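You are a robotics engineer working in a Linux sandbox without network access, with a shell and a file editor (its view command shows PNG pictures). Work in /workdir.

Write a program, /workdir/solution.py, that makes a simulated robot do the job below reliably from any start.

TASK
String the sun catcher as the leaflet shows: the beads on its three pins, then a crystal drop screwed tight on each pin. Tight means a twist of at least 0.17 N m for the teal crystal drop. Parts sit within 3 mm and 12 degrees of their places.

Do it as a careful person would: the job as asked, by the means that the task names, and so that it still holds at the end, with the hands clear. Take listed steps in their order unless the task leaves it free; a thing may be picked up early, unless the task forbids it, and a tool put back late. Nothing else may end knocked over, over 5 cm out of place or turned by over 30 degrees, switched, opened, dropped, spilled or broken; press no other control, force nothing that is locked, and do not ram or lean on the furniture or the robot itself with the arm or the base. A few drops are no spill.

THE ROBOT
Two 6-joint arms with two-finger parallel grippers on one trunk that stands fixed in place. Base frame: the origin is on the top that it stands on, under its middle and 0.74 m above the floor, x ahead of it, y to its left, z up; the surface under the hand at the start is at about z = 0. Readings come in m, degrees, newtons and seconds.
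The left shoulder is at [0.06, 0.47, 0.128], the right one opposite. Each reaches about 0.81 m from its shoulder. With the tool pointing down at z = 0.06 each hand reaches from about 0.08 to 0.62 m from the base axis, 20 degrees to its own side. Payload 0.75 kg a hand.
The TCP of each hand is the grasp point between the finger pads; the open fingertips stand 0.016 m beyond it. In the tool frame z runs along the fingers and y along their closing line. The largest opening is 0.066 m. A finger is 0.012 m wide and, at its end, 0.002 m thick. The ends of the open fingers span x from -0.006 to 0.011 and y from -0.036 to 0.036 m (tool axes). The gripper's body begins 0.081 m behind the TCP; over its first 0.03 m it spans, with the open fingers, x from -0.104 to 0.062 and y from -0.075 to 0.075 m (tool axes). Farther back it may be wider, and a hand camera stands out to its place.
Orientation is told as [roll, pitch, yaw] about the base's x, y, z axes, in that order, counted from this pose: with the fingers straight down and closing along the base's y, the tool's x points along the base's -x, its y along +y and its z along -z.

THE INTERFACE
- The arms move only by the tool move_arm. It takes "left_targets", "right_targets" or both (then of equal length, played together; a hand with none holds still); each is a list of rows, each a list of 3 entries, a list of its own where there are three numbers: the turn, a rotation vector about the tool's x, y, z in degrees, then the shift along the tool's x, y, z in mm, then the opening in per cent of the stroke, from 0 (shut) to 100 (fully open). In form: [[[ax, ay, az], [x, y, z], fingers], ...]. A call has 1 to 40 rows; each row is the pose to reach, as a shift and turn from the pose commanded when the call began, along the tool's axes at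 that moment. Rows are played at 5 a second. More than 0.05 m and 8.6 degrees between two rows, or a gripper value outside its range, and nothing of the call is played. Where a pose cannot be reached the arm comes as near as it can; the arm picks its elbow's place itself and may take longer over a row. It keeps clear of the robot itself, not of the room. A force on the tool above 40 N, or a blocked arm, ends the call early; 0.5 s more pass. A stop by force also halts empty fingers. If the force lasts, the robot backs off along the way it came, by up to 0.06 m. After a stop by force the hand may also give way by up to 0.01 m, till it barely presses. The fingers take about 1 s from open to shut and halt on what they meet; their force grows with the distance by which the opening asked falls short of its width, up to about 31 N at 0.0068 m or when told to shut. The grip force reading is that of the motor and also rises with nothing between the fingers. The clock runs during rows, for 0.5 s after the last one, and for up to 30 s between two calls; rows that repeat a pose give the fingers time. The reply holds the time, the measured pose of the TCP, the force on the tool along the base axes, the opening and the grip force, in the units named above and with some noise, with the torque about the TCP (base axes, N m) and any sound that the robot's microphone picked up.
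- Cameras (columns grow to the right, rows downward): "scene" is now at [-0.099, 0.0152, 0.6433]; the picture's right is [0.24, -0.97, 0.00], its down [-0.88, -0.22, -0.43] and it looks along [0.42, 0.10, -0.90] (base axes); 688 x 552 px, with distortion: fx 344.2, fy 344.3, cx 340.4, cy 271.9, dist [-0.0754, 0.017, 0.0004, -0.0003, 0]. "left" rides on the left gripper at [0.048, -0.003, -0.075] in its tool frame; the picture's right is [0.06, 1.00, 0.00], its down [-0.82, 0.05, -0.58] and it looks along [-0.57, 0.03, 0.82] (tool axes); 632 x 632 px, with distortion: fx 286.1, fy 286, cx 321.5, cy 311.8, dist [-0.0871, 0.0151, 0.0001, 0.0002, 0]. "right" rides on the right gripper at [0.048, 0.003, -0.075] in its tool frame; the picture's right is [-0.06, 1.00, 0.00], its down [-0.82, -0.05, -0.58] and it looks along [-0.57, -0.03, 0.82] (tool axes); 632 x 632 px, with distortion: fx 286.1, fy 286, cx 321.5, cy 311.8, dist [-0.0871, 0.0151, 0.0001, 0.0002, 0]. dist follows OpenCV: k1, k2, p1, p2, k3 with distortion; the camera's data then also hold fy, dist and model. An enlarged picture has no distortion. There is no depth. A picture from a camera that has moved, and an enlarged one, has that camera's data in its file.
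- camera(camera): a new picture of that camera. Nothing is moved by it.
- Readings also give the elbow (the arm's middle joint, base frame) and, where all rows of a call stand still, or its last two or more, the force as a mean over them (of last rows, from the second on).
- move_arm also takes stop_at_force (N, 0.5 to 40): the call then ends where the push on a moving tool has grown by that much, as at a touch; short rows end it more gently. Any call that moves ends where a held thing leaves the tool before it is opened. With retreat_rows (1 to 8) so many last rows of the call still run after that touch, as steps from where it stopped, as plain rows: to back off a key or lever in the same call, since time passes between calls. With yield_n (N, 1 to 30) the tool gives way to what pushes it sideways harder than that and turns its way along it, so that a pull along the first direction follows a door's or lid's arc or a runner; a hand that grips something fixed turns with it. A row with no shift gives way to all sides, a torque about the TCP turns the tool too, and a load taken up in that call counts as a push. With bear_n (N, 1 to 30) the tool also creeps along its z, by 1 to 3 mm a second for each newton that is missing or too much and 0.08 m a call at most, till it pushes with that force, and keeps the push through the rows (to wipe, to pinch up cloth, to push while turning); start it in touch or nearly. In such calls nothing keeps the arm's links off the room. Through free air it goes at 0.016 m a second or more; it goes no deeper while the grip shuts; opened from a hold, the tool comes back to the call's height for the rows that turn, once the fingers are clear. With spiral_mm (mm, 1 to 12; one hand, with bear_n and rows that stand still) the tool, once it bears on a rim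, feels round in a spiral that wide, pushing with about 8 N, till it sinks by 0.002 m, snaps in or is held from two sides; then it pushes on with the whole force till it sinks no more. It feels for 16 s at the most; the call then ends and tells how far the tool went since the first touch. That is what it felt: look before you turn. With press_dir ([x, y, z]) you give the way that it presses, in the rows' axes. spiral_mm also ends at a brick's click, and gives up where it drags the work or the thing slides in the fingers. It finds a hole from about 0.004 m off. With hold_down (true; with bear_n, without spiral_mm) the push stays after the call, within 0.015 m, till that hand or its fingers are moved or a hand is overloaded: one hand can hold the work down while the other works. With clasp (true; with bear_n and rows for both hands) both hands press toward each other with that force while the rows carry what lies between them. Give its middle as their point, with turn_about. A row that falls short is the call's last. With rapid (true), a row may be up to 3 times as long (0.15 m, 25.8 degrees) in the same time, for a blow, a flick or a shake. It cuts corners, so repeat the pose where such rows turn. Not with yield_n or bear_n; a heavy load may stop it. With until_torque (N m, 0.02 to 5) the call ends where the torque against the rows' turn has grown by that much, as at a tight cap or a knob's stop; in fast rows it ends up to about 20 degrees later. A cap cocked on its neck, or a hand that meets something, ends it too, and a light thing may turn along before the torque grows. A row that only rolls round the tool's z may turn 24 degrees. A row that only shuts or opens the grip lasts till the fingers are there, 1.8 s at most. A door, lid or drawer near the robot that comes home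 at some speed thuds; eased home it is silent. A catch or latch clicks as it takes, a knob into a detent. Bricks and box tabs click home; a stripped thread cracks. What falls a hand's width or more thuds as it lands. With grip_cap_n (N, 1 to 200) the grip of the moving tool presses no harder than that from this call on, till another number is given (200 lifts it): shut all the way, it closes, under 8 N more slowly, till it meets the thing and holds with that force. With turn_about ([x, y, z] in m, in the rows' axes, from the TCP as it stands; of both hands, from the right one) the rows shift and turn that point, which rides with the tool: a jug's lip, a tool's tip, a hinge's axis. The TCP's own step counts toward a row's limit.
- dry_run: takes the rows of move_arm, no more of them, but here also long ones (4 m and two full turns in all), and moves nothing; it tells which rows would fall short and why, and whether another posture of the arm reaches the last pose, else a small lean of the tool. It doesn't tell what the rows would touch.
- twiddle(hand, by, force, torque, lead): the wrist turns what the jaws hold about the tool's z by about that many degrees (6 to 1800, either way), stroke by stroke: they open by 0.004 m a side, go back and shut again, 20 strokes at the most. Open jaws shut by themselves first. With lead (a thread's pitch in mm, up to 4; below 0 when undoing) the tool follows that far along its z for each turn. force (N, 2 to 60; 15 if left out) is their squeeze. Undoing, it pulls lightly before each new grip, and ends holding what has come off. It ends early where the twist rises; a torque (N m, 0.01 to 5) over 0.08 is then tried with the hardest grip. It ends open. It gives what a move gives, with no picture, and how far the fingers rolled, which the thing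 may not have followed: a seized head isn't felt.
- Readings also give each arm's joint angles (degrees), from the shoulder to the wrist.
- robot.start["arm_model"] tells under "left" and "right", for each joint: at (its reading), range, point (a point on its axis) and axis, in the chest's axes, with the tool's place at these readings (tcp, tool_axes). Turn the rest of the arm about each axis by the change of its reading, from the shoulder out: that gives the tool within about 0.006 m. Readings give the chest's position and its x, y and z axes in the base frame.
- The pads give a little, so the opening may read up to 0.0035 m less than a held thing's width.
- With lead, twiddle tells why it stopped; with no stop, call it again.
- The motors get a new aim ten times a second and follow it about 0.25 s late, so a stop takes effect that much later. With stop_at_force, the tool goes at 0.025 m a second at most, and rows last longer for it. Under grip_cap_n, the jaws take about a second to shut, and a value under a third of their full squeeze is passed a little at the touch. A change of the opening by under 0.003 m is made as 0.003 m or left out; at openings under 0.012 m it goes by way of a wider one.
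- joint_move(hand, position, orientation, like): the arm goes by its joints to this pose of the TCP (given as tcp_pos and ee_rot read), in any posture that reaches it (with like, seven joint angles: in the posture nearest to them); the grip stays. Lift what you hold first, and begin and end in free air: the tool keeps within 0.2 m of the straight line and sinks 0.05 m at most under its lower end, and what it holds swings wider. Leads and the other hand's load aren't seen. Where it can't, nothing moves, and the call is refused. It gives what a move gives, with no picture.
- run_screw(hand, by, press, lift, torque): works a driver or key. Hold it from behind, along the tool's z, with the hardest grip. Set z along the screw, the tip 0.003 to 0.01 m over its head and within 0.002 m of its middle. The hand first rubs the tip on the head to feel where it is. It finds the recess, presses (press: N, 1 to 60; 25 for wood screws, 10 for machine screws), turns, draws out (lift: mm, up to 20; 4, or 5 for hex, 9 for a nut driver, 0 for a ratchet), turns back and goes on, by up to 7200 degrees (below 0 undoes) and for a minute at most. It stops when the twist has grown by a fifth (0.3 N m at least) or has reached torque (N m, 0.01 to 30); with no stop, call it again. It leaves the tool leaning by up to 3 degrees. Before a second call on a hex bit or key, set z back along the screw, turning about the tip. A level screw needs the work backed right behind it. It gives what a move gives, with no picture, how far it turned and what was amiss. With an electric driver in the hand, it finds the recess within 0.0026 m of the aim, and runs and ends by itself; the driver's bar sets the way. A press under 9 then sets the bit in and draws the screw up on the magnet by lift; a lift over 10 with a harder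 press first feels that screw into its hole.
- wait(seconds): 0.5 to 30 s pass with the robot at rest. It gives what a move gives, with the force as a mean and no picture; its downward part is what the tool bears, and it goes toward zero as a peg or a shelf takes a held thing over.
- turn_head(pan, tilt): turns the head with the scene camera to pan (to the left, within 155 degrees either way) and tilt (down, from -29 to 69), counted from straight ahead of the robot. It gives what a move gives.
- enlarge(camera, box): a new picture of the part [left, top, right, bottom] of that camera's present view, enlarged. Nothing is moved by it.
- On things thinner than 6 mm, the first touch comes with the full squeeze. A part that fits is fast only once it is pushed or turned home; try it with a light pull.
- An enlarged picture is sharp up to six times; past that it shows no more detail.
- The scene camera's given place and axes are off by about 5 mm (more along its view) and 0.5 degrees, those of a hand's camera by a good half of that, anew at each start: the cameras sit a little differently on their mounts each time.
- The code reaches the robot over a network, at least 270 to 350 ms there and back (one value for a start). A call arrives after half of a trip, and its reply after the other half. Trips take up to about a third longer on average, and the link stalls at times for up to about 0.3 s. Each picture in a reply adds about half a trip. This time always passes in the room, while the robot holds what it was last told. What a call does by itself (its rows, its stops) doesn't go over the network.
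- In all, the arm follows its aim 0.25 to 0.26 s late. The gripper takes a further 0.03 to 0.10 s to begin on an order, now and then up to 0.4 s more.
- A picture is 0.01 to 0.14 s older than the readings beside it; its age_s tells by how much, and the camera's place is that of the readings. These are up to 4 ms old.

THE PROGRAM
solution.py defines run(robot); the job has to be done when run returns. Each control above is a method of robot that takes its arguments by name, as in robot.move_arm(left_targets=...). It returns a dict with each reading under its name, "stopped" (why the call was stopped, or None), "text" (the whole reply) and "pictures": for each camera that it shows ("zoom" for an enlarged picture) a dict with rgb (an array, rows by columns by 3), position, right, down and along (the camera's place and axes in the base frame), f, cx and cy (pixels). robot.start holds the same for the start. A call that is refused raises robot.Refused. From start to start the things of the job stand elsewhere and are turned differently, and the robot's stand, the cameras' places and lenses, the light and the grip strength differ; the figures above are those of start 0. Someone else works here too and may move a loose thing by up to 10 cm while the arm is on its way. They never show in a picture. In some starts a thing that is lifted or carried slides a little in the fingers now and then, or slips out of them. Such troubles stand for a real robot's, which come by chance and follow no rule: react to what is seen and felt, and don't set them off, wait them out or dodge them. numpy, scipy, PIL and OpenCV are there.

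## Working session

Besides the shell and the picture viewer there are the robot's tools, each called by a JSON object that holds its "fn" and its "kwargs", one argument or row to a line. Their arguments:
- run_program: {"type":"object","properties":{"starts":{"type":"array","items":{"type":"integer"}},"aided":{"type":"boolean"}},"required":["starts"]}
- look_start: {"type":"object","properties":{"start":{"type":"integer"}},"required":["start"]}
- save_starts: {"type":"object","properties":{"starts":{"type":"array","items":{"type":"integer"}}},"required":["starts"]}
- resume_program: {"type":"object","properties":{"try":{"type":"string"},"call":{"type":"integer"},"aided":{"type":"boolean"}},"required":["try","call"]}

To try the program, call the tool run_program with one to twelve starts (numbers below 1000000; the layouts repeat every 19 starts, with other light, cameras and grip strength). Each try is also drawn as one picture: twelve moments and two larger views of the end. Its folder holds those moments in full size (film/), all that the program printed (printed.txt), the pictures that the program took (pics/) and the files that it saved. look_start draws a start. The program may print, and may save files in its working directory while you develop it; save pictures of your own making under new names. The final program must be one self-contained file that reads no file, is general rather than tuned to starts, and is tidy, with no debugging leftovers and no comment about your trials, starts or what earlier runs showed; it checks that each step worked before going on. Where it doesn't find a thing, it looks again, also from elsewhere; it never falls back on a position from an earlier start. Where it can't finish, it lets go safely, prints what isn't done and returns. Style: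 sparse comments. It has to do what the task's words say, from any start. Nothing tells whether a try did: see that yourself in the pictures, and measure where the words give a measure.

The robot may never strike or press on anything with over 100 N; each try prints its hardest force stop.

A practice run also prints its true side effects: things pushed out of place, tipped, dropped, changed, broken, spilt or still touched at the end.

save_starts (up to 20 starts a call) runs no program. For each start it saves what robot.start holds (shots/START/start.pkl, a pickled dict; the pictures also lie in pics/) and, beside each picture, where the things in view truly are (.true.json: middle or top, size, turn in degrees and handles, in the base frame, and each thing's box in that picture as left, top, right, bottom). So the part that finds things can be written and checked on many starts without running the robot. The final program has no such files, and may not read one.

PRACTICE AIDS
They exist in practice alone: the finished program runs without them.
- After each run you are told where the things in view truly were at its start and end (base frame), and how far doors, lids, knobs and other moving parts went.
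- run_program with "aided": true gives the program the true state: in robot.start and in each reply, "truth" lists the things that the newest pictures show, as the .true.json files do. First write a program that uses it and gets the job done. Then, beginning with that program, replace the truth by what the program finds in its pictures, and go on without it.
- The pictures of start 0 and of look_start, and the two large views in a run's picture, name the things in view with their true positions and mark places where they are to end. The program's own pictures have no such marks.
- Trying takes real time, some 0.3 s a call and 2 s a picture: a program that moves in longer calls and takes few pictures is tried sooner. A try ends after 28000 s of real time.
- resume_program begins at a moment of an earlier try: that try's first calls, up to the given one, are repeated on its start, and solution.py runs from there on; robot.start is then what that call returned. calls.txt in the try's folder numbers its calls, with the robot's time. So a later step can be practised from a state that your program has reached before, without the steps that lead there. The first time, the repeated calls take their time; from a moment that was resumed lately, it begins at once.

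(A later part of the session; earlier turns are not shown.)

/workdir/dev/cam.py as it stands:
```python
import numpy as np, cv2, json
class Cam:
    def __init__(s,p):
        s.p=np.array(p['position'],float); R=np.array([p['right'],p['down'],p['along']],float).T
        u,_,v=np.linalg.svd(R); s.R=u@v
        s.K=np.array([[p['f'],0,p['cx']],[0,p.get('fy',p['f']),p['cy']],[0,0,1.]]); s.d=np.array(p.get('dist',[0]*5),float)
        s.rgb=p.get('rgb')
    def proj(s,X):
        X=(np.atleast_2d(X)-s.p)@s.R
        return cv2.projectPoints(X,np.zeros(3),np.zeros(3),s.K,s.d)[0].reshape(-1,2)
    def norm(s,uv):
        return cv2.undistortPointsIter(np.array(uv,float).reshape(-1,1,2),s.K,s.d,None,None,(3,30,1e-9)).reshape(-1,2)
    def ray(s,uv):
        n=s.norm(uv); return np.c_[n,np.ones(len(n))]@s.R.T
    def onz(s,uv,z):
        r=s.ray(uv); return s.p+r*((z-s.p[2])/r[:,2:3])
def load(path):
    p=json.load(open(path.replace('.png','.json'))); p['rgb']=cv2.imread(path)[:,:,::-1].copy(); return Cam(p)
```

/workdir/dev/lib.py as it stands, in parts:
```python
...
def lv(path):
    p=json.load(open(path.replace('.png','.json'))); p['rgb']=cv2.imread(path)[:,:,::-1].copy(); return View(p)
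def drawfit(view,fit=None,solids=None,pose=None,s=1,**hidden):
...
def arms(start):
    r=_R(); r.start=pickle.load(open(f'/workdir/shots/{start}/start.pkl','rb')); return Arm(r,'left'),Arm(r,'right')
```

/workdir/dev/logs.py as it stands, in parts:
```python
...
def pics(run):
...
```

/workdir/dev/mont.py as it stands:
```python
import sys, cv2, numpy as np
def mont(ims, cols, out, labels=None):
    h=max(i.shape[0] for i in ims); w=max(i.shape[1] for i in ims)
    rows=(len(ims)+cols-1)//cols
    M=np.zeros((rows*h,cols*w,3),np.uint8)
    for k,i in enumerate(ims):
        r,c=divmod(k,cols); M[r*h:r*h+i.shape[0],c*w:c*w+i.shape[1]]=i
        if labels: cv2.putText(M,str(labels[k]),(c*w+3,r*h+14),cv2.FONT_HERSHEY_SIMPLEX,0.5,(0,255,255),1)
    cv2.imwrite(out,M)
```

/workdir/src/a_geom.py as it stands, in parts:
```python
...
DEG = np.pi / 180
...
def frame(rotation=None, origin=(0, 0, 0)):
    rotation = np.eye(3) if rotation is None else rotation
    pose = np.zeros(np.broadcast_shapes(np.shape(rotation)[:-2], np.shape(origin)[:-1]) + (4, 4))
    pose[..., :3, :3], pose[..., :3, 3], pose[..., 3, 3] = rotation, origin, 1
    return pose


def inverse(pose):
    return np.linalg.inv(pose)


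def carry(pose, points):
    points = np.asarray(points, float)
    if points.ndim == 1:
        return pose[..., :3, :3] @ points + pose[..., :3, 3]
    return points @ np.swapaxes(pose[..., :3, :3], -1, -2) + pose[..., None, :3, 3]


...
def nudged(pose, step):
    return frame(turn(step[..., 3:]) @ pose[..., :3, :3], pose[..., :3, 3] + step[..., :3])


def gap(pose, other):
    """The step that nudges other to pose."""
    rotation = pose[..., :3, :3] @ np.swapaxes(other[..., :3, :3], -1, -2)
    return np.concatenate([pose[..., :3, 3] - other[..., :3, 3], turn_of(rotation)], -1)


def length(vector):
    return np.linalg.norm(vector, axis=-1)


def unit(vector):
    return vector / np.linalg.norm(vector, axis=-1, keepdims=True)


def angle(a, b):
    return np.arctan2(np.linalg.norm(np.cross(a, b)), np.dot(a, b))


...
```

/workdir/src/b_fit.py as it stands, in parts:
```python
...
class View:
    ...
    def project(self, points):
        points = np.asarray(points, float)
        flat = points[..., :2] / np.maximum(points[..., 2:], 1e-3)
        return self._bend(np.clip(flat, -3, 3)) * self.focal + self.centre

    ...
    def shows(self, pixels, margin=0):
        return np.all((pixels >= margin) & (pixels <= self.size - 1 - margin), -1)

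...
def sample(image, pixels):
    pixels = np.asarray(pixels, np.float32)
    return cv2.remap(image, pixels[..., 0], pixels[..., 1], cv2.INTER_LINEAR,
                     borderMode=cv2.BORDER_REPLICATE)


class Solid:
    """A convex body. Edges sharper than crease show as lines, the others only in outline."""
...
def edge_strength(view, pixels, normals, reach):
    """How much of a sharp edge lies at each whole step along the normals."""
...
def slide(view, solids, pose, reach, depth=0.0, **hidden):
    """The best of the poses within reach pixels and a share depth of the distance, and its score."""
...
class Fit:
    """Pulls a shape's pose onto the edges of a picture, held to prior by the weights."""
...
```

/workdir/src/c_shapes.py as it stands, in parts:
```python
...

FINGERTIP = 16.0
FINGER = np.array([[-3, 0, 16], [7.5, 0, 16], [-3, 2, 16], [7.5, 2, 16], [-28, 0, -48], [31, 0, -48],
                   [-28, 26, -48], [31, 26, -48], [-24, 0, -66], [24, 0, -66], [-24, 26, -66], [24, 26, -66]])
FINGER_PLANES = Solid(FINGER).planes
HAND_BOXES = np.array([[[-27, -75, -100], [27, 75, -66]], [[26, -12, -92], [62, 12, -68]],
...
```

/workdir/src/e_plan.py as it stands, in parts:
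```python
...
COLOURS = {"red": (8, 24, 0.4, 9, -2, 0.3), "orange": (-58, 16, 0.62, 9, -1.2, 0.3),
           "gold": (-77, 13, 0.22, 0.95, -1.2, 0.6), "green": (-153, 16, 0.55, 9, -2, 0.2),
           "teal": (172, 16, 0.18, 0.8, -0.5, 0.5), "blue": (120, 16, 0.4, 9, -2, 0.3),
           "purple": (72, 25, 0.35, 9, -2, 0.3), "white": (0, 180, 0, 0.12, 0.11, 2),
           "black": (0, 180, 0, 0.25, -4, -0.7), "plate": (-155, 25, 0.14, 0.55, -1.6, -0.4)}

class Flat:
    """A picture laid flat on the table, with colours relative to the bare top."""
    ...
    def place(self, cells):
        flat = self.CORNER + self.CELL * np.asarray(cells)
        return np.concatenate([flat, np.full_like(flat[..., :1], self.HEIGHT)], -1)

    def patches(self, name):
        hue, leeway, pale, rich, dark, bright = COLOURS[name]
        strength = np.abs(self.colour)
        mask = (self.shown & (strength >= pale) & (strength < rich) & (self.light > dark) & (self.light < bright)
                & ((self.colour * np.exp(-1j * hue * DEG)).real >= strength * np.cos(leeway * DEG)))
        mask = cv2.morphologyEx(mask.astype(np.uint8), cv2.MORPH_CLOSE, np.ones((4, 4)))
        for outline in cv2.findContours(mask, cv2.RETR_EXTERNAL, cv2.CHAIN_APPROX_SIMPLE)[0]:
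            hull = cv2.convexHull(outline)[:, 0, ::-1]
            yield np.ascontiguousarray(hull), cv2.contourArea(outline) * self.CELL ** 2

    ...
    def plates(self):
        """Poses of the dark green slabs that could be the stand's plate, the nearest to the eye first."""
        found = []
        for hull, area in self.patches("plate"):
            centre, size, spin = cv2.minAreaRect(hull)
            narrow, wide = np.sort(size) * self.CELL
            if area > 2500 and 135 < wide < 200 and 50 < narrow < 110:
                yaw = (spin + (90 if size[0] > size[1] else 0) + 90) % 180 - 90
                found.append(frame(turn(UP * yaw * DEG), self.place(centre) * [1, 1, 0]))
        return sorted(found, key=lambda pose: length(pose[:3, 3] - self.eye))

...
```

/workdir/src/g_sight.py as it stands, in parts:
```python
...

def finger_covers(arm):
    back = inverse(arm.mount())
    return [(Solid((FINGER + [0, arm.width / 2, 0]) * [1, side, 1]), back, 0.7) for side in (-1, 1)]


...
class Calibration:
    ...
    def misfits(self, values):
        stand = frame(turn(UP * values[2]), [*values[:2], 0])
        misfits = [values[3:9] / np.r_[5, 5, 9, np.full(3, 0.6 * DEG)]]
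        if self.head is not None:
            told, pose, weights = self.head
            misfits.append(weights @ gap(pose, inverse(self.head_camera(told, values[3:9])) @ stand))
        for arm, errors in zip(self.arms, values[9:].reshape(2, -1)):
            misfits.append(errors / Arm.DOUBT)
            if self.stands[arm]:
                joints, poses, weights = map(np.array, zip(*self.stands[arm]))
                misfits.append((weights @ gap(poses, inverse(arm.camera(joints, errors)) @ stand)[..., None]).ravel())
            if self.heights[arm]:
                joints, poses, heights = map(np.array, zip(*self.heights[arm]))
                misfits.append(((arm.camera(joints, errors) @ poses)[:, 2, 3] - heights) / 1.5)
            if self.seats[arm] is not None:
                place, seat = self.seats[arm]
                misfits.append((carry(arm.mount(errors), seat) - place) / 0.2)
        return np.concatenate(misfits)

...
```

View /workdir/start0/pics/000_scene.png

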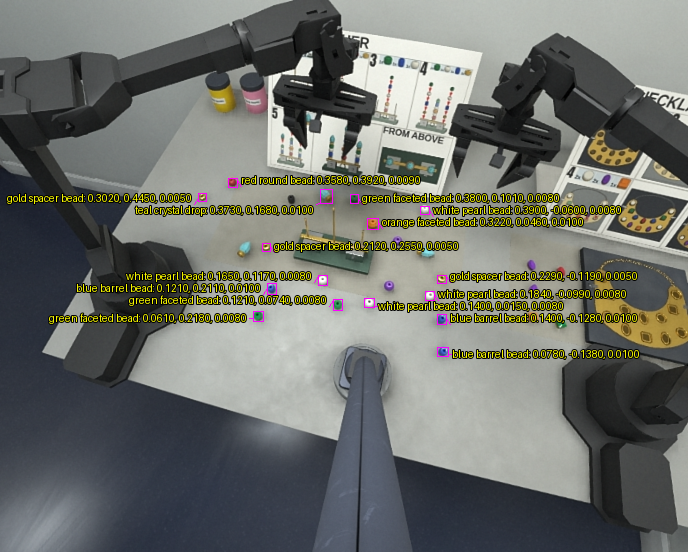

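```bash
cd /workdir; ls runs/007_start1 runs/007_start1/pics | head -120; cat runs/007_start1/printed.txt | cut -c1-260 | head -80
```

```text
runs/007_start1:
calls.txt
film
film.png
fit001.jpg
fit002.jpg
fit003.jpg
fit004.jpg
fit005.jpg
fit006.jpg
fit007.jpg
fit008.jpg
fit009.jpg
log.pkl
pics
printed.txt
solution.py

runs/007_start1/pics:
000_left.json
000_left.png
000_right.json
000_right.png
000_scene.json
000_scene.png
005_scene.json
005_scene.png
006_zoom.json
006_zoom.png
009_left.json
009_left.png
011_left.json
011_left.png
015_left.json
015_left.png
016_zoom.json
016_zoom.png
019_zoom.json
019_zoom.png
025_zoom.json
025_zoom.png
028_zoom.json
028_zoom.png
032_zoom.json
032_zoom.png
036_zoom.json
036_zoom.png
038_zoom.json
038_zoom.png
041_zoom.json
041_zoom.png
043_left.json
043_left.png
045_zoom.json
045_zoom.png
048_left.json
048_left.png
049_zoom.json
049_zoom.png
  # 1 head sh 0.75 rim 0.00 m 0.75 n 446 [ 2.6 -2.9 -5.9] [-3.4  3.2  2.4]
map [259.5 117.6] [array([448.9, -33. , 499.9, 392.4]), array([ 445.5, -643.3,  450.5, -309. ])] [('teal', 311, 370), ('teal', 257, 379), ('teal', 176, -130), ('red', 328, -347), ('red', 75, 128), ('orange', 253, -440), ('orange', 228, 235), ('orange', 227, -4
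cal left 0 [0. 0. 0. 0. 0. 0. 0. 0. 0. 0.] [0. 0. 0.] [0. 0. 0.] [259.5 117.6]
cal left 0 [0. 0. 0. 0. 0. 0. 0. 0. 0. 0.] [0. 0. 0.] [0. 0. 0.] [259.5 117.6]
  # 2 stand sh 0.91 rim 0.00 m 0.91 n 587 [-1.7  2.  -5.8] [-2.7  1.1  1.3]
cal left 1 [-0.7 -0.5  0.7  2.2 -1.4  3.7  0.2 -0.3 -0.   0. ] [-1.3  2.2  0.6] [ 0.1  0.1 -0.1] [241.1 107.6]
  # 3 stand sh 0.85 rim 0.00 m 0.85 n 509 [0.6 3.6 7.9] [ 0.5 -0.4 -0.6]
cal left 2 [-0.6 -0.3  0.4  2.8 -1.   3.5  0.2 -0.3  0.   0.1] [ 3.4  1.6 -1. ] [ 0.2 -0.3 -0. ] [234.9 106.4]
  # 4 stand sh 0.86 rim 0.00 m 0.86 n 533 [-0.5 -1.4 -1.9] [-0.   0.4  0.3]
cal left 3 [-0.7  0.2 -0.   3.  -0.8  3.3  0.1 -0.2  0.4  0.1] [ 2.4  2.5 -0.5] [ 0.4 -0.2 -0.1] [236.1 104.3]
  # 5 stand sh 0.89 rim 0.00 m 0.89 n 619 [-0.7  0.6 -2.4] [ 0.6 -0.7  0.1]
cal left 4 [-0.7 -0.1  0.3  3.  -1.   3.4 -0.3  0.   0.9  0. ] [ 2.7  2.  -0.5] [ 0.3 -0.3 -0.1] [236.4 103.8]
  # 6 stand sh 0.84 rim 0.00 m 0.84 n 553 [ 1.   1.2 -4.2] [2.  1.3 1.4]
cal left 5 [-0.7 -0.1  0.4  2.9 -1.2  3.5 -0.5  0.2  1.6  0.2] [ 3.5  2.5 -0.2] [ 0.4 -0.5 -0.1] [236.8 102.3]
  # 7 stand sh 0.87 rim 0.00 m 0.87 n 508 [-1.4 -2.6  4.6] [-0.2  0.2  0.1]
cal left 6 [-0.7  0.2  0.7  2.9 -1.1  3.4  0.1  0.3  0.9  0.1] [ 2.6  3.  -1.4] [ 0.5 -0.3 -0.1] [236.1 105.1]
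map [236.1 105.1] [array([419.6, -45.6, 470.3, 377.3]), array([ 424. , -655.7,  424. , -321.5])] [('teal', 286, 356), ('teal', 233, 366), ('teal', 154, -143), ('red', 305, -360), ('red', 52, 116), ('orange', 231, -454), ('orange', 205, 223), ('orange', 189, -3
plan gold 0.03 [  62.7  -27.1  150.5   -2.9   57.  -136.4]
inspect gold [138.8 323.5   8. ] [array([139.2, 326.2,   8. ])]
  # 8 gold sh 0.96 rim 1.00 m 1.57 n 206 [ 1.4 -0.1  3.6] [-0.1 -0.3 -0.2]
 at [135.8 325.2   2.6] tilt 0.27
plan gold inf [ 42.  -12.5 143.1  13.9  69.3  28.9]
inspect gold [135.8 325.2   2.6] [array([136.1, 328.9,   8. ])]
  # 9 gold sh 0.14 rim 0.29 m 0.46 n 59 [ 0.7 -3.9  5.7] [25.5 29.2  6.2]
Traceback (most recent call last):
  File "solution.py", line 1222, in run
    try: _run(robot)
         ~~~~^^^^^^^
  File "solution.py", line 1196, in run
    job.string(0,kind,job.fetch(kind))
                      ~~~~~~~~~^^^^^^
  File "solution.py", line 1143, in fetch
    fresh = self.inspect(arm, thing)
  File "solution.py", line 1073, in inspect
    raise Trouble(f"a {thing.name} part is not made out")
<run_path>.Trouble: a gold part is not made out




....................................................................................................................................................................................................................................................................
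```

```bash
cd /workdir; python3 - <<'E'
import json,glob
for f in glob.glob('shots/1/pics/*.true.json')+glob.glob('shots/1/*.true.json'):
    d=json.load(open(f)); print(f,len(d))
    if 'scene' in f:
        for t in (d if isinstance(d,list) else d['things']): print(str({k:v for k,v in t.items() if k!='box'})[:200])
E
python3 - <<'E'
import sys; sys.path.insert(0,'dev')
import cv2
from mont import mont
mont([cv2.imread(f'/workdir/runs/007_start1/pics/{n}_zoom.png') for n in ('038','041','045')],3,'/workdir/view/a.png')
E
```

```text
shots/1/pics/000_scene.true.json 2
{'name': 'gold spacer bead', 'centre': [0.134, 0.33, 0.005], 'size': [0.016, 0.016, 0.01], 'yaw': 146.0, 'tilt': 0, 'foot_top_z': [0.0, 0.01]}
{'name': 'blue barrel bead', 'centre': [0.245, 0.445, 0.01], 'size': [0.017, 0.017, 0.02], 'yaw': -98.0, 'tilt': 0, 'foot_top_z': [0.0, 0.02]}
{'name': 'white pearl bead', 'centre': [0.35, 0.069, 0.008], 'size': [0.018, 0.018, 0.015], 'yaw': 117.0, 'tilt': 0, 'foot_top_z': [0.0, 0.015]}
{'name': 'green faceted bead', 'centre': [0.343, 0.362, 0.008], 'size': [0.018, 0.018, 0.015], 'yaw': 62.0, 'tilt': 0, 'foot_top_z': [0.0, 0.015]}
{'name': 'gold spacer bead', 'centre': [0.085, -0.049, 0.005], 'size': [0.016, 0.016, 0.01], 'yaw': 123.0, 'tilt': 0, 'foot_top_z': [0.0, 0.01]}
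{'name': 'red round bead', 'centre': [0.047, 0.119, 0.009], 'size': [0.02, 0.02, 0.017], 'yaw': -114.0, 'tilt': 0, 'foot_top_z': [0.0, 0.017]}
{'name': 'white pearl bead', 'centre': [0.21, -0.077, 0.008], 'size': [0.018, 0.018, 0.015], 'yaw': 59.0, 'tilt': 0, 'foot_top_z': [0.0, 0.015]}
{'name': 'orange faceted bead', 'centre': [0.2, 0.227, 0.01], 'size': [0.024, 0.024, 0.019], 'yaw': -168.0, 'tilt': 0, 'foot_top_z': [0.0, 0.019]}
{'name': 'white pearl bead', 'centre': [0.331, 0.197, 0.008], 'size': [0.018, 0.018, 0.015], 'yaw': -52.0, 'tilt': 0, 'foot_top_z': [0.0, 0.015]}
{'name': 'blue barrel bead', 'centre': [0.24, -0.141, 0.01], 'size': [0.017, 0.017, 0.02], 'yaw': 47.0, 'tilt': 0, 'foot_top_z': [0.0, 0.02]}
{'name': 'green faceted bead', 'centre': [0.286, -0.104, 0.008], 'size': [0.018, 0.018, 0.015], 'yaw': -169.0, 'tilt': 0, 'foot_top_z': [0.0, 0.015]}
{'name': 'gold spacer bead', 'centre': [0.241, -0.031, 0.005], 'size': [0.016, 0.016, 0.01], 'yaw': -81.0, 'tilt': 0, 'foot_top_z': [0.0, 0.01]}
{'name': 'blue barrel bead', 'centre': [0.384, 0.145, 0.01], 'size': [0.017, 0.017, 0.02], 'yaw': -99.0, 'tilt': 0, 'foot_top_z': [0.0, 0.02]}
{'name': 'white pearl bead', 'centre': [0.305, 0.097, 0.008], 'size': [0.018, 0.018, 0.015], 'yaw': -89.0, 'tilt': 0, 'foot_top_z': [0.0, 0.015]}
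{'name': 'green faceted bead', 'centre': [0.225, 0.267, 0.008], 'size': [0.018, 0.018, 0.015], 'yaw': 73.0, 'tilt': 0, 'foot_top_z': [0.0, 0.015]}
{'name': 'teal crystal drop', 'centre': [0.154, -0.145, 0.01], 'size': [0.02, 0.02, 0.037], 'yaw': 22.0, 'tilt': 90, 'foot_top_z': [0.0, 0.02]}
shots/1/pics/000_right.true.json 2
shots/1/pics/000_left.true.json 2
```

View /workdir/view/a.png

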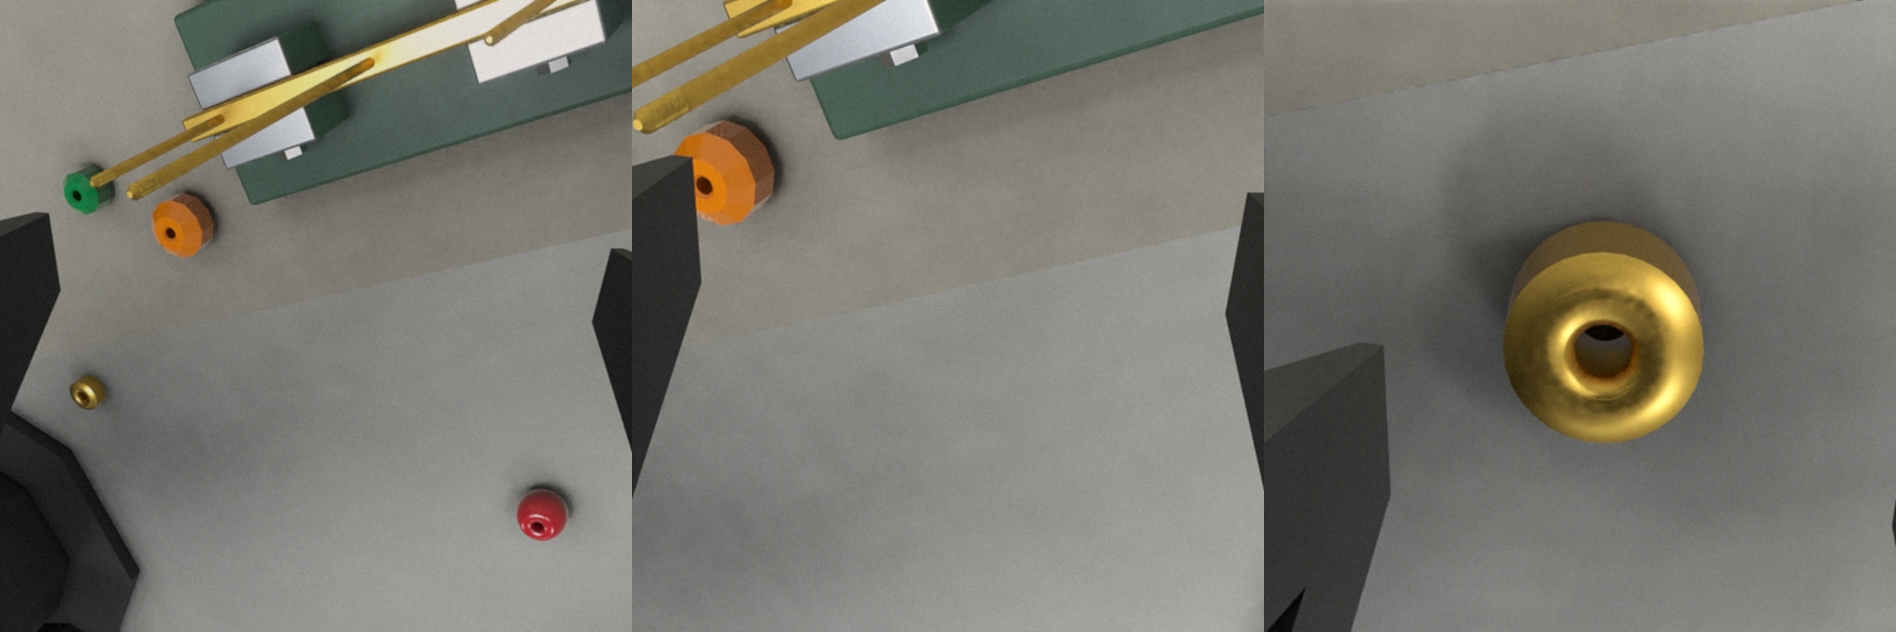

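```bash
cd /workdir; cat dev/finger0.py | head -40; cat dev/logs.py; sed -n 36,44p runs/007_start1/calls.txt | cut -c1-220; cat runs/007_start1/pics/041_zoom.json
```

```text
from shape0 import *
def wedge(p,s,w):
    return np.array([[x,s*(w/2+p['g']+yy),z] for x,yy,z in [(p['x0'],0,p['z']),(p['x1'],0,p['z']),(p['x0'],p['t'],p['z']),(p['x1'],p['t'],p['z']),(p['x2'],0,-4),(p['x3'],0,-4),(p['x2'],p['t2'],-4),(p['x4'],p['t2'],-4)]])
par=dict(x0=-6,x1=6,z=16,t=2,x2=-6,x3=11,x4=11,t2=12,g=0)
P=[p for p in logs.pics('005_start1') if p['zoom'] and p['tag'].startswith('finger')]
# corner picking through line fits
def tool(p,v):
    r=p['read']; T=frame(kin0.rpy(*r['left_ee_rot']),1000*np.array(r['left_tcp_pos'])); return inverse(T)@v.told
for p in P:
    v=lv(p['file']); g=cv2.GaussianBlur(v.rgb.astype('f4').max(2),(0,0),1); m=(g<62).astype('u1')
    c=max(cv2.findContours(m,cv2.RETR_EXTERNAL,cv2.CHAIN_APPROX_NONE)[0],key=cv2.contourArea); a=cv2.approxPolyDP(c,1.5,True)[:,0]
    M=tool(p,v); w=p['read']['left_width']*1000; print(p['tag'],w,M[:3,3],a.tolist())
    s=-1 if a[:,0].min()==0 else 1
    for q in a:
        if 3<q.min() and q.max()<628: print('     ',q,(v.rays(q)@M[:3,:3].T).round(4).tolist())
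print(M.round(4).tolist())
import pickle,glob,numpy as np,cv2
from cam import *
def pics(run):
    L=pickle.load(open(f'runs/{run}/log.pkl','rb')); F=[f for f in sorted(glob.glob(f'runs/{run}/pics/*.png')) if '/000_' not in f]
    out=[];last=None
    for l in L:
        if l['tag'].startswith('pic'): out.append(dict(tag=l['tag'][4:],cam=l['cam'],zoom=l['box'] is not None,file=F[len(out)],read=last))
        else: last=l
    assert len(out)==len(F)
    return out
36 98.5 s enlarge
{"position": [0.2477, -0.0012, 0.289], "right": [-0.4001, -0.8141, -0.4207], "down": [-0.8526, 0.1624, 0.4966], "along": [-0.3361, 0.5575, -0.7592], "f": 1403.4, "cx": 351.1, "cy": 467.4, "age_s": 0.124}
```

```bash
cd /workdir; python3 dev/finger0.py 2>&1 | cut -c1-200 | head -60; python3 - <<'E'
import sys; sys.path.insert(0,'dev')
import cv2,logs
from mont import mont
P=[p for p in logs.pics('005_start1') if p['zoom'] and p['tag'].startswith('finger')]
import numpy as np
mont([cv2.resize((255*(cv2.imread(p['file'])/255.)**0.6).astype('u1'),(420,420)) for p in P],3,'/workdir/view/a.png')
E
```

```text
finger100 65.9 [ 46.62  -3.55 -75.35] [[324, 163], [294, 162], [0, 228], [0, 631], [211, 631], [347, 310]]
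      [324 163] [-0.4077, -0.3154, 0.9495]
      [294 162] [-0.4083, -0.3336, 0.9499]
      [347 310] [-0.4798, -0.297, 0.8982]
finger100 65.9 [ 46.62  -3.55 -75.45] [[306, 168], [269, 311], [357, 595], [358, 608], [364, 617], [368, 631], [631, 631], [631, 275], [332, 170]]
      [306 168] [-0.4014, 0.3407, 0.9262]
      [269 311] [-0.4731, 0.3227, 0.8766]
      [357 595] [-0.6097, 0.3841, 0.7782]
      [358 608] [-0.6161, 0.3851, 0.7737]
      [364 617] [-0.6203, 0.389, 0.7706]
      [332 170] [-0.4014, 0.3564, 0.9255]
finger60 40.099999999999994 [ 46.73  -3.11 -75.37] [[325, 158], [299, 156], [0, 240], [0, 631], [232, 631], [274, 495], [279, 485], [294, 429], [297, 425], [296, 420], [298, 418], [297, 415], [300, 41
      [325 158] [-0.4067, -0.1845, 0.9447]
      [299 156] [-0.4067, -0.2, 0.9454]
      [274 495] [-0.5721, -0.2049, 0.8295]
      [279 485] [-0.5671, -0.2023, 0.833]
      [294 429] [-0.5394, -0.195, 0.8521]
      [297 425] [-0.5373, -0.1933, 0.8535]
      [296 420] [-0.5349, -0.1941, 0.8552]
      [298 418] [-0.5339, -0.193, 0.8559]
      [297 415] [-0.5325, -0.1936, 0.8569]
      [300 413] [-0.5314, -0.1919, 0.8576]
      [304 387] [-0.5186, -0.1903, 0.8665]
      [309 380] [-0.5151, -0.1875, 0.8688]
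      [307 374] [-0.5122, -0.1889, 0.8709]
      [310 373] [-0.5116, -0.1871, 0.8712]
      [315 363] [-0.5066, -0.1845, 0.8747]
      [315 357] [-0.5037, -0.1846, 0.8767]
      [319 356] [-0.5031, -0.1823, 0.8771]
      [324 342] [-0.4961, -0.1797, 0.8818]
      [336 330] [-0.4898, -0.173, 0.8859]
      [390 256] [-0.452, -0.1431, 0.9112]
      [389 254] [-0.4511, -0.1437, 0.9119]
      [383 256] [-0.4522, -0.1472, 0.9112]
      [382 259] [-0.4537, -0.1478, 0.9102]
      [380 258] [-0.4533, -0.149, 0.9106]
      [379 263] [-0.4558, -0.1494, 0.9088]
      [373 267] [-0.4579, -0.1529, 0.9075]
      [373 270] [-0.4594, -0.1528, 0.9065]
      [364 277] [-0.4631, -0.1579, 0.9041]
      [361 283] [-0.4661, -0.1595, 0.902]
      [353 286] [-0.4679, -0.1642, 0.901]
      [349 293] [-0.4714, -0.1663, 0.8986]
      [341 297] [-0.4736, -0.171, 0.8972]
      [338 296] [-0.4733, -0.1728, 0.8976]
      [333 260] [-0.456, -0.1768, 0.9099]
finger60 40.099999999999994 [ 46.73  -3.11 -75.47] [[310, 163], [284, 311], [355, 631], [631, 631], [631, 284], [335, 164]]
      [310 163] [-0.4038, 0.2134, 0.9301]
      [284 311] [-0.4762, 0.2023, 0.8797]
      [335 164] [-0.4034, 0.2282, 0.9298]
finger30 19.900000000000002 [ 46.72  -2.96 -75.42] [[326, 155], [310, 152], [296, 154], [0, 255], [0, 631], [216, 631], [215, 626], [217, 624], [219, 628], [221, 627], [219, 623], [214, 624], [212, 62
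      [326 155] [-0.4062, -0.087, 0.941]
      [310 152] [-0.4053, -0.0965, 0.942]
      [296 154] [-0.4067, -0.1047, 0.9413]
      [215 626] [-0.6369, -0.1389, 0.7813]
      [217 624] [-0.6359, -0.1378, 0.782]
      [221 627] [-0.6372, -0.1354, 0.781]
      [219 623] [-0.6353, -0.1367, 0.7823]
      [214 624] [-0.636, -0.1396, 0.782]
      [212 622] [-0.6351, -0.1408, 0.7827]
```

View /workdir/view/a.png

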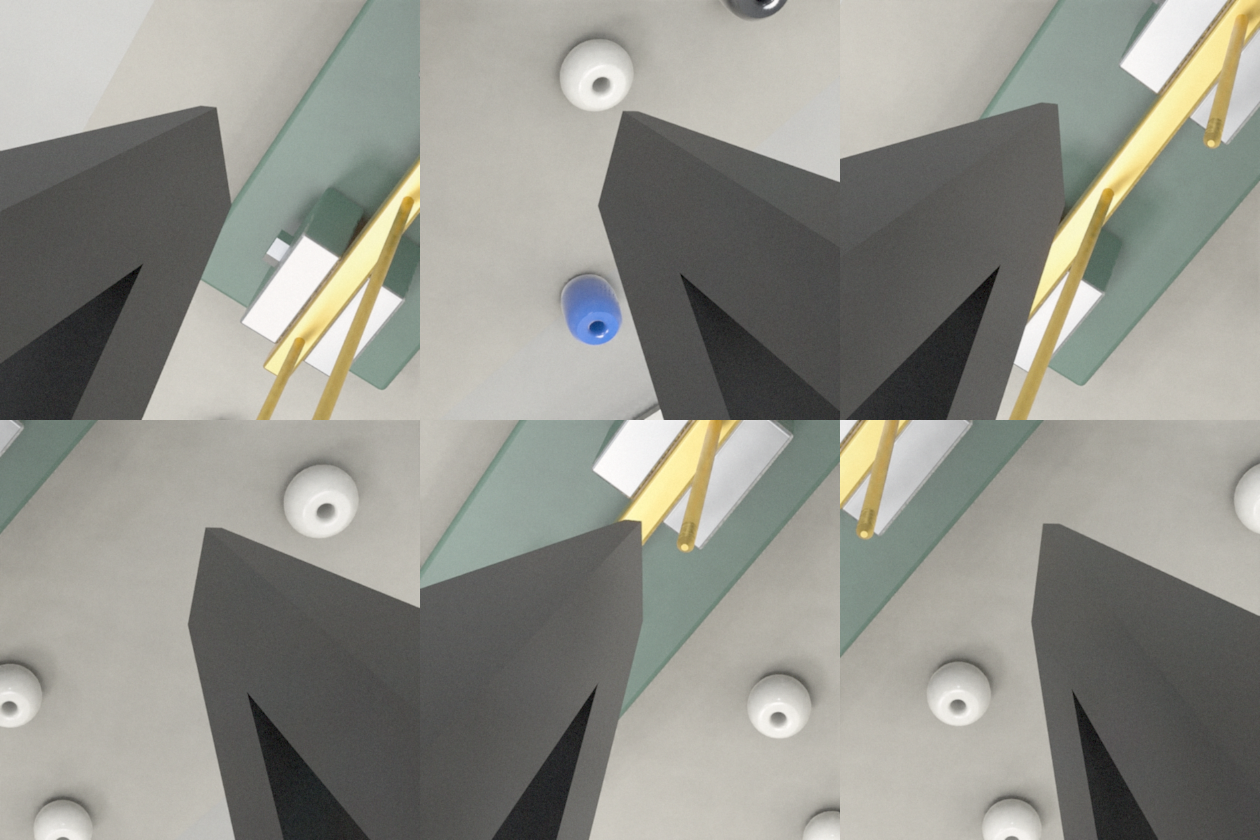

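```bash
cd /workdir; cat > dev/finger1.py <<'E'
from lib import *
import logs
L,R=arms(1)
D=[(lv(p['file']),p['read']['left_width']*1000) for p in logs.pics('005_start1') if p['zoom'] and p['tag'].startswith('finger')]
D+=[(lv('runs/007_start1/pics/038_zoom.png'),65.9)]
names='half g t x2 d x3 x5 t2'.split(); x=np.r_[5,0.25,1.9,-14,1.0,17,18,12, 0,1.2,-3.6,0,0,0]
def lines(x,w,s):
    half,g,t,x2,d,x3,x5,t2=x[:8]; y=w/2+g
    a,b,c=[3-half,y,16],[3+half,y,16],[3+half,y+t,16]
    E=np.array([[a,b],[b,c],[a,[x2,y+d,-14]],[c,[x5,y+t2,-14]],[b,[x3,y+d,-14]]])*[1,s,1]
    return E
def mount(x): return nudged(L.told_mount,np.r_[x[8:11],x[11:14]])
for reach in (14,8,4,3):
    obs=[]
    for v,w in D:
        for s in (-1,1):
            E=v.project(carry(inverse(mount(x)),lines(x,w,s).reshape(-1,3))).reshape(-1,2,2)
            for k,(a,b) in enumerate(E):
                n=max(int(length(b-a)/5),3); t=(np.arange(n)+.5)/n; t=t[(t*length(b-a)>4)&((1-t)*length(b-a)>4)]
                if reach>4 and k>=2: t=t[t<(.3 if reach>8 else .6)]
                P=a+t[:,None]*(b-a); P=P[v.shows(P,20)]
                if len(P)==0: continue
                N=np.tile(unit(b-a)[::-1]*[1,-1],(len(P),1)); S=edge_strength(v,P,N,reach); i=np.clip(S.argmax(1),1,2*reach-1); r=np.arange(len(P))
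                A,B,C=S[r,i-1],S[r,i],S[r,i+1]; o=i-reach+np.clip(.5*(A-C)/np.minimum(A-2*B+C,-1e-9),-.5,.5)
                ok=B>(0.05 if k<4 else 0.012); obs.append((v,w,s,k,(P+N*o[:,None])[ok]))
    def res(x):
        out=[]
        for v,w,s,k,Q in obs:
            a,b=v.project(carry(inverse(mount(x)),lines(x,w,s)[k])); out.append((Q-a)@(unit(b-a)[::-1]*[1,-1])*(1 if k<4 else .3))
        return np.concatenate(out+[x[11:14]/(0.3*DEG),(x[:8]-x0[:8])/5])
    x0=x.copy(); r=least_squares(res,x,loss='soft_l1',f_scale=.5); x=r.x
    print(dict(zip(names,x[:8].round(2).tolist())),x[8:11],x[11:]/DEG,'rms',np.median(np.abs(r.fun)).round(2),len(r.fun))
print(np.sqrt(np.diag(np.linalg.inv(r.jac.T@r.jac))))
for v,w,s,k,Q in obs:
    if k<2 and len(Q):
        a,b=v.project(carry(inverse(mount(x)),lines(x,w,s)[k])); print(round(w),s,k,((Q-a)@(unit(b-a)[::-1]*[1,-1])).mean().round(2),end=' | ')
print()
for a in (L,R):
    p=carry(inverse(a.tcp),a.pivots[5]); print(p, a.tcp[:3,:3].T@a.axes[5])
E
python3 dev/finger1.py
```

```text
{'half': 5.2, 'g': -0.08, 't': 2.27, 'x2': -13.0, 'd': 2.97, 'x3': 18.08, 'x5': 19.47, 't2': 12.18} [ 1.15  1.66 -2.98] [ 0.32 -0.21 -0.12] rms 0.38 452
{'half': 5.04, 'g': -0.09, 't': -3.62, 'x2': -12.98, 'd': 3.09, 'x3': 18.42, 'x5': 20.47, 't2': 12.46} [ 1.28  1.55 -2.96] [ 0.3  -0.19 -0.18] rms 0.47 769
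{'half': 5.07, 'g': -0.09, 't': -4.63, 'x2': -13.02, 'd': 3.09, 'x3': 18.24, 'x5': 20.27, 't2': 14.7} [ 1.24  1.55 -2.97] [ 0.3  -0.18 -0.19] rms 0.42 828
{'half': 5.1, 'g': -0.09, 't': -5.54, 'x2': -13.08, 'd': 3.09, 'x3': 18.14, 'x5': 20.11, 't2': 16.89} [ 1.15  1.55 -3.  ] [ 0.31 -0.14 -0.2 ] rms 0.42 826
[0.03 0.01 1.65 0.26 0.05 0.24 0.35 7.1  0.6  0.07 0.31 0.   0.01 0.  ]
66 -1 0 0.37 | 66 1 0 -0.09 | 66 1 1 1.26 | 40 -1 0 -1.28 | 40 1 0 1.32 | 20 -1 0 0.98 | 20 -1 1 -3.06 | 20 1 0 -0.15 | 66 -1 0 0.52 | 66 -1 1 1.74 | 66 1 0 -0.18 | 
[  0.02  -0.07 -95.01] [-0.  0. -1.]
[  0.01   0.03 -95.02] [ 0. -0.  1.]
```

```bash
cd /workdir; cat > dev/t_plate.py <<'E'
from lib import *
out=[]
for n in ('009','011','015'):
    v=lv(f'runs/007_start1/pics/{n}_left.png'); F=Flat(v,v.told)
    c=((np.array([245,110])-F.CORNER)/F.CELL).astype(int); sl=np.s_[c[0]-130:c[0]+130,c[1]-130:c[1]+130]
    seen=carry(inverse(v.told),F.place(np.stack(np.indices(F.SHAPE),-1)[sl])); rgb=sample(v.rgb,v.project(seen))
    hue,leeway,pale,rich,dark,bright=COLOURS['plate']; st=np.abs(F.colour[sl]); h=np.angle(F.colour[sl]*np.exp(-1j*hue*DEG))/DEG
    m=np.stack([(st>pale)&(st<rich),np.abs(h)<leeway,(F.light[sl]>dark)&(F.light[sl]<bright)],-1)
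    g=(np.abs(h)<35)&(st>.08)&(F.light[sl]<0)
    print(n,np.percentile(st[g],[5,50,95]),np.percentile(h[g],[5,50,95]),np.percentile(F.light[sl][g],[5,50,95]),[p[:2,3] for p in F.plates()])
    out+=[rgb[:,:,::-1].copy(),(m*255).astype('u1')]
mont(out,6,'/workdir/view/a.png')
E
python3 dev/t_plate.py
```

```text
009 [0.1  0.16 0.21] [-31.68 -23.2   -9.16] [-0.62 -0.33 -0.16] []
011 [0.11 0.19 0.24] [-24.11 -12.55   2.38] [-1.01 -0.41 -0.27] []
015 [0.12 0.24 0.31] [-17.6   -7.46   7.23] [-1.1  -0.57 -0.37] [array([254.13, 108.37])]
```

View /workdir/view/a.png

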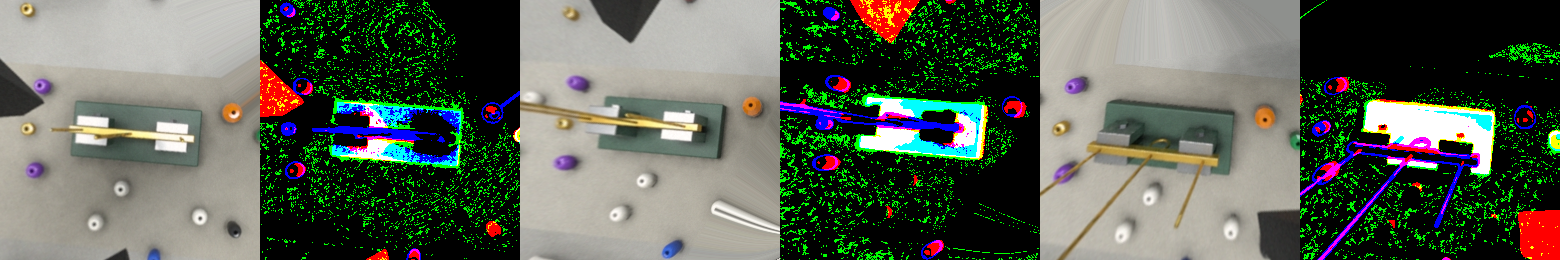

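```bash
cd /workdir; python3 - <<'E'
import re
def sub(f,a,b,n=1):
    s=open(f).read(); assert a in s,(f,a); open(f,'w').write(s.replace(a,b,n))
sub('src/e_plan.py','"plate": (-155, 25, 0.14, 0.55, -1.6, -0.4)','"plate": (-163, 35, 0.11, 0.55, -1.6, -0.14)')
sub('src/e_plan.py','def patches(self, name):','def patches(self, name, closing=4):')
sub('src/e_plan.py','        mask = cv2.morphologyEx(mask.astype(np.uint8), cv2.MORPH_CLOSE, np.ones((4, 4)))\n',
'''        mask = cv2.morphologyEx(mask.astype(np.uint8), cv2.MORPH_OPEN, np.ones((closing // 4,) * 2))
        mask = cv2.morphologyEx(mask, cv2.MORPH_CLOSE, np.ones((closing, closing)))
''')
sub('src/e_plan.py','self.patches("plate"):','self.patches("plate", 13):')
sub('src/e_plan.py','135 < wide < 200 and 50 < narrow < 110','130 < wide < 210 and 50 < narrow < 115')
sub('src/c_shapes.py','''FINGERTIP = 16.0
FINGER = np.array([[-3, 0, 16], [7.5, 0, 16], [-3, 2, 16], [7.5, 2, 16], [-28, 0, -48], [31, 0, -48],
                   [-28, 26, -48], [31, 26, -48], [-24, 0, -66], [24, 0, -66], [-24, 26, -66], [24, 26, -66]])
''','''FINGERTIP = np.array([3.0, 0, 16])
FINGER = np.array([[-2.05, -0.1, 16], [8.05, -0.1, 16], [-2.05, 1.9, 16], [8.05, 1.9, 16],
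                   [-25.5, 6.4, -48], [29.7, 6.4, -48], [-25.5, 23.9, -48], [32.4, 23.9, -48],
                   [-24, 9, -66], [24, 9, -66], [-24, 26, -66], [24, 26, -66]])
''')
sub('src/g_sight.py','''def finger_covers(arm):
    back = inverse(arm.mount())
    return [(Solid((FINGER + [0, arm.width / 2, 0]) * [1, side, 1]), back, 0.7) for side in (-1, 1)]
''','''def fingers(opening):
    return [Solid((FINGER + [0, opening / 2, 0]) * [1, side, 1]) for side in (-1, 1)]


def finger_covers(arm):
    return [(finger, inverse(arm.mount()), 0.7) for finger in fingers(arm.width)]


def fit_fingers(view, arm):
    """Where the spot between the fingertips lies in the camera's frame, or None."""
    pose, solids = inverse(arm.mount()) @ frame(None, FINGERTIP), [Solid(f.points - FINGERTIP) for f in fingers(arm.width)]
    near = dict(keep=lambda seen: length(seen) > length(pose[:3, 3]) - 22)
    start, _ = slide(view, solids, pose, 7 * view.focal[0] / pose[2, 3], 0.07, **near)
    fit = Fit(view, solids, start, np.diag(1 / np.repeat([5, 0.4 * DEG], 3) ** 2), pose, **near)
    show("fingers", view, fit, solids, pose)  #D
    return fit.pose[:3, 3] if fit.share > 0.7 else None
''')
sub('src/g_sight.py','''                place, seat = self.seats[arm]
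                misfits.append((carry(arm.mount(errors), seat) - place) / 0.2)''','''                misfits.append((carry(arm.mount(errors), self.seats[arm]) - FINGERTIP) / 0.2)''')
E
cat > dev/t_fing.py <<'E'
from lib import *
L,R=arms(1); ims=[]
def show(tag,view,fit,solids,pose): ims.append(drawfit(view,fit)); print(tag,fit.share,fit.count,gap(fit.pose,pose)[:3],gap(fit.pose,pose)[3:]/DEG)
import lib; lib.show=show
L.width=65.9; s=fit_fingers(lv('runs/007_start1/pics/038_zoom.png'),L); print(FINGERTIP-carry(L.mount(),s))
L.width=40.1; s=fit_fingers(lv('runs/007_start1/pics/041_zoom.png'),L); print(FINGERTIP-carry(L.mount(),s))
mont(ims,2,'view/a.png')
for k in range(19):
    v=lv(f'shots/{k}/pics/000_scene.png'); print(k,[p[:2,3].round().tolist() for p in Flat(v,v.told).plates()],end='; ')
for n in ('009','011','015'):
    v=lv(f'runs/007_start1/pics/{n}_left.png'); print([p[:2,3].round().tolist() for p in Flat(v,v.told).plates()])
E
python3 dev/t_fing.py
```

```text
fingers 0.8819875776397516 142 [-1.28 -0.96  2.84] [-0.13  0.11  0.27]
[ 0.92  1.22 -2.87]
fingers 0.9064039408866995 184 [-1.31 -0.99  3.31] [-0.13  0.28  0.21]
[ 1.17  1.24 -3.28]
0 [[239.0, 114.0], [516.0, -6.0]]; 1 [[234.0, 104.0], [507.0, 36.0]]; 2 [[290.0, 56.0], [547.0, -35.0]]; 3 [[280.0, 58.0]]; 4 [[293.0, 61.0], [622.0, -102.0]]; 5 [[287.0, 167.0], [560.0, 110.0]]; 6 [[291.0, 60.0], [511.0, -92.0]]; 7 [[292.0, 61.0]]; 8 [[294.0, 68.0]]; 9 [[287.0, 69.0]]; 10 [[283.0, 62.0], [600.0, -55.0]]; 11 [[236.0, 60.0], [524.0, -104.0]]; 12 [[282.0, 68.0]]; 13 [[289.0, 65.0]]; 14 [[296.0, 68.0], [552.0, -88.0]]; 15 [[281.0, 114.0], [567.0, -64.0]]; 16 [[236.0, 59.0], [511.0, -96.0]]; 17 [[290.0, 63.0]]; 18 [[290.0, 158.0], [567.0, 69.0]]; [[249.0, 118.0], [510.0, -39.0]]
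[[241.0, 124.0]]
[[253.0, 107.0]]
```

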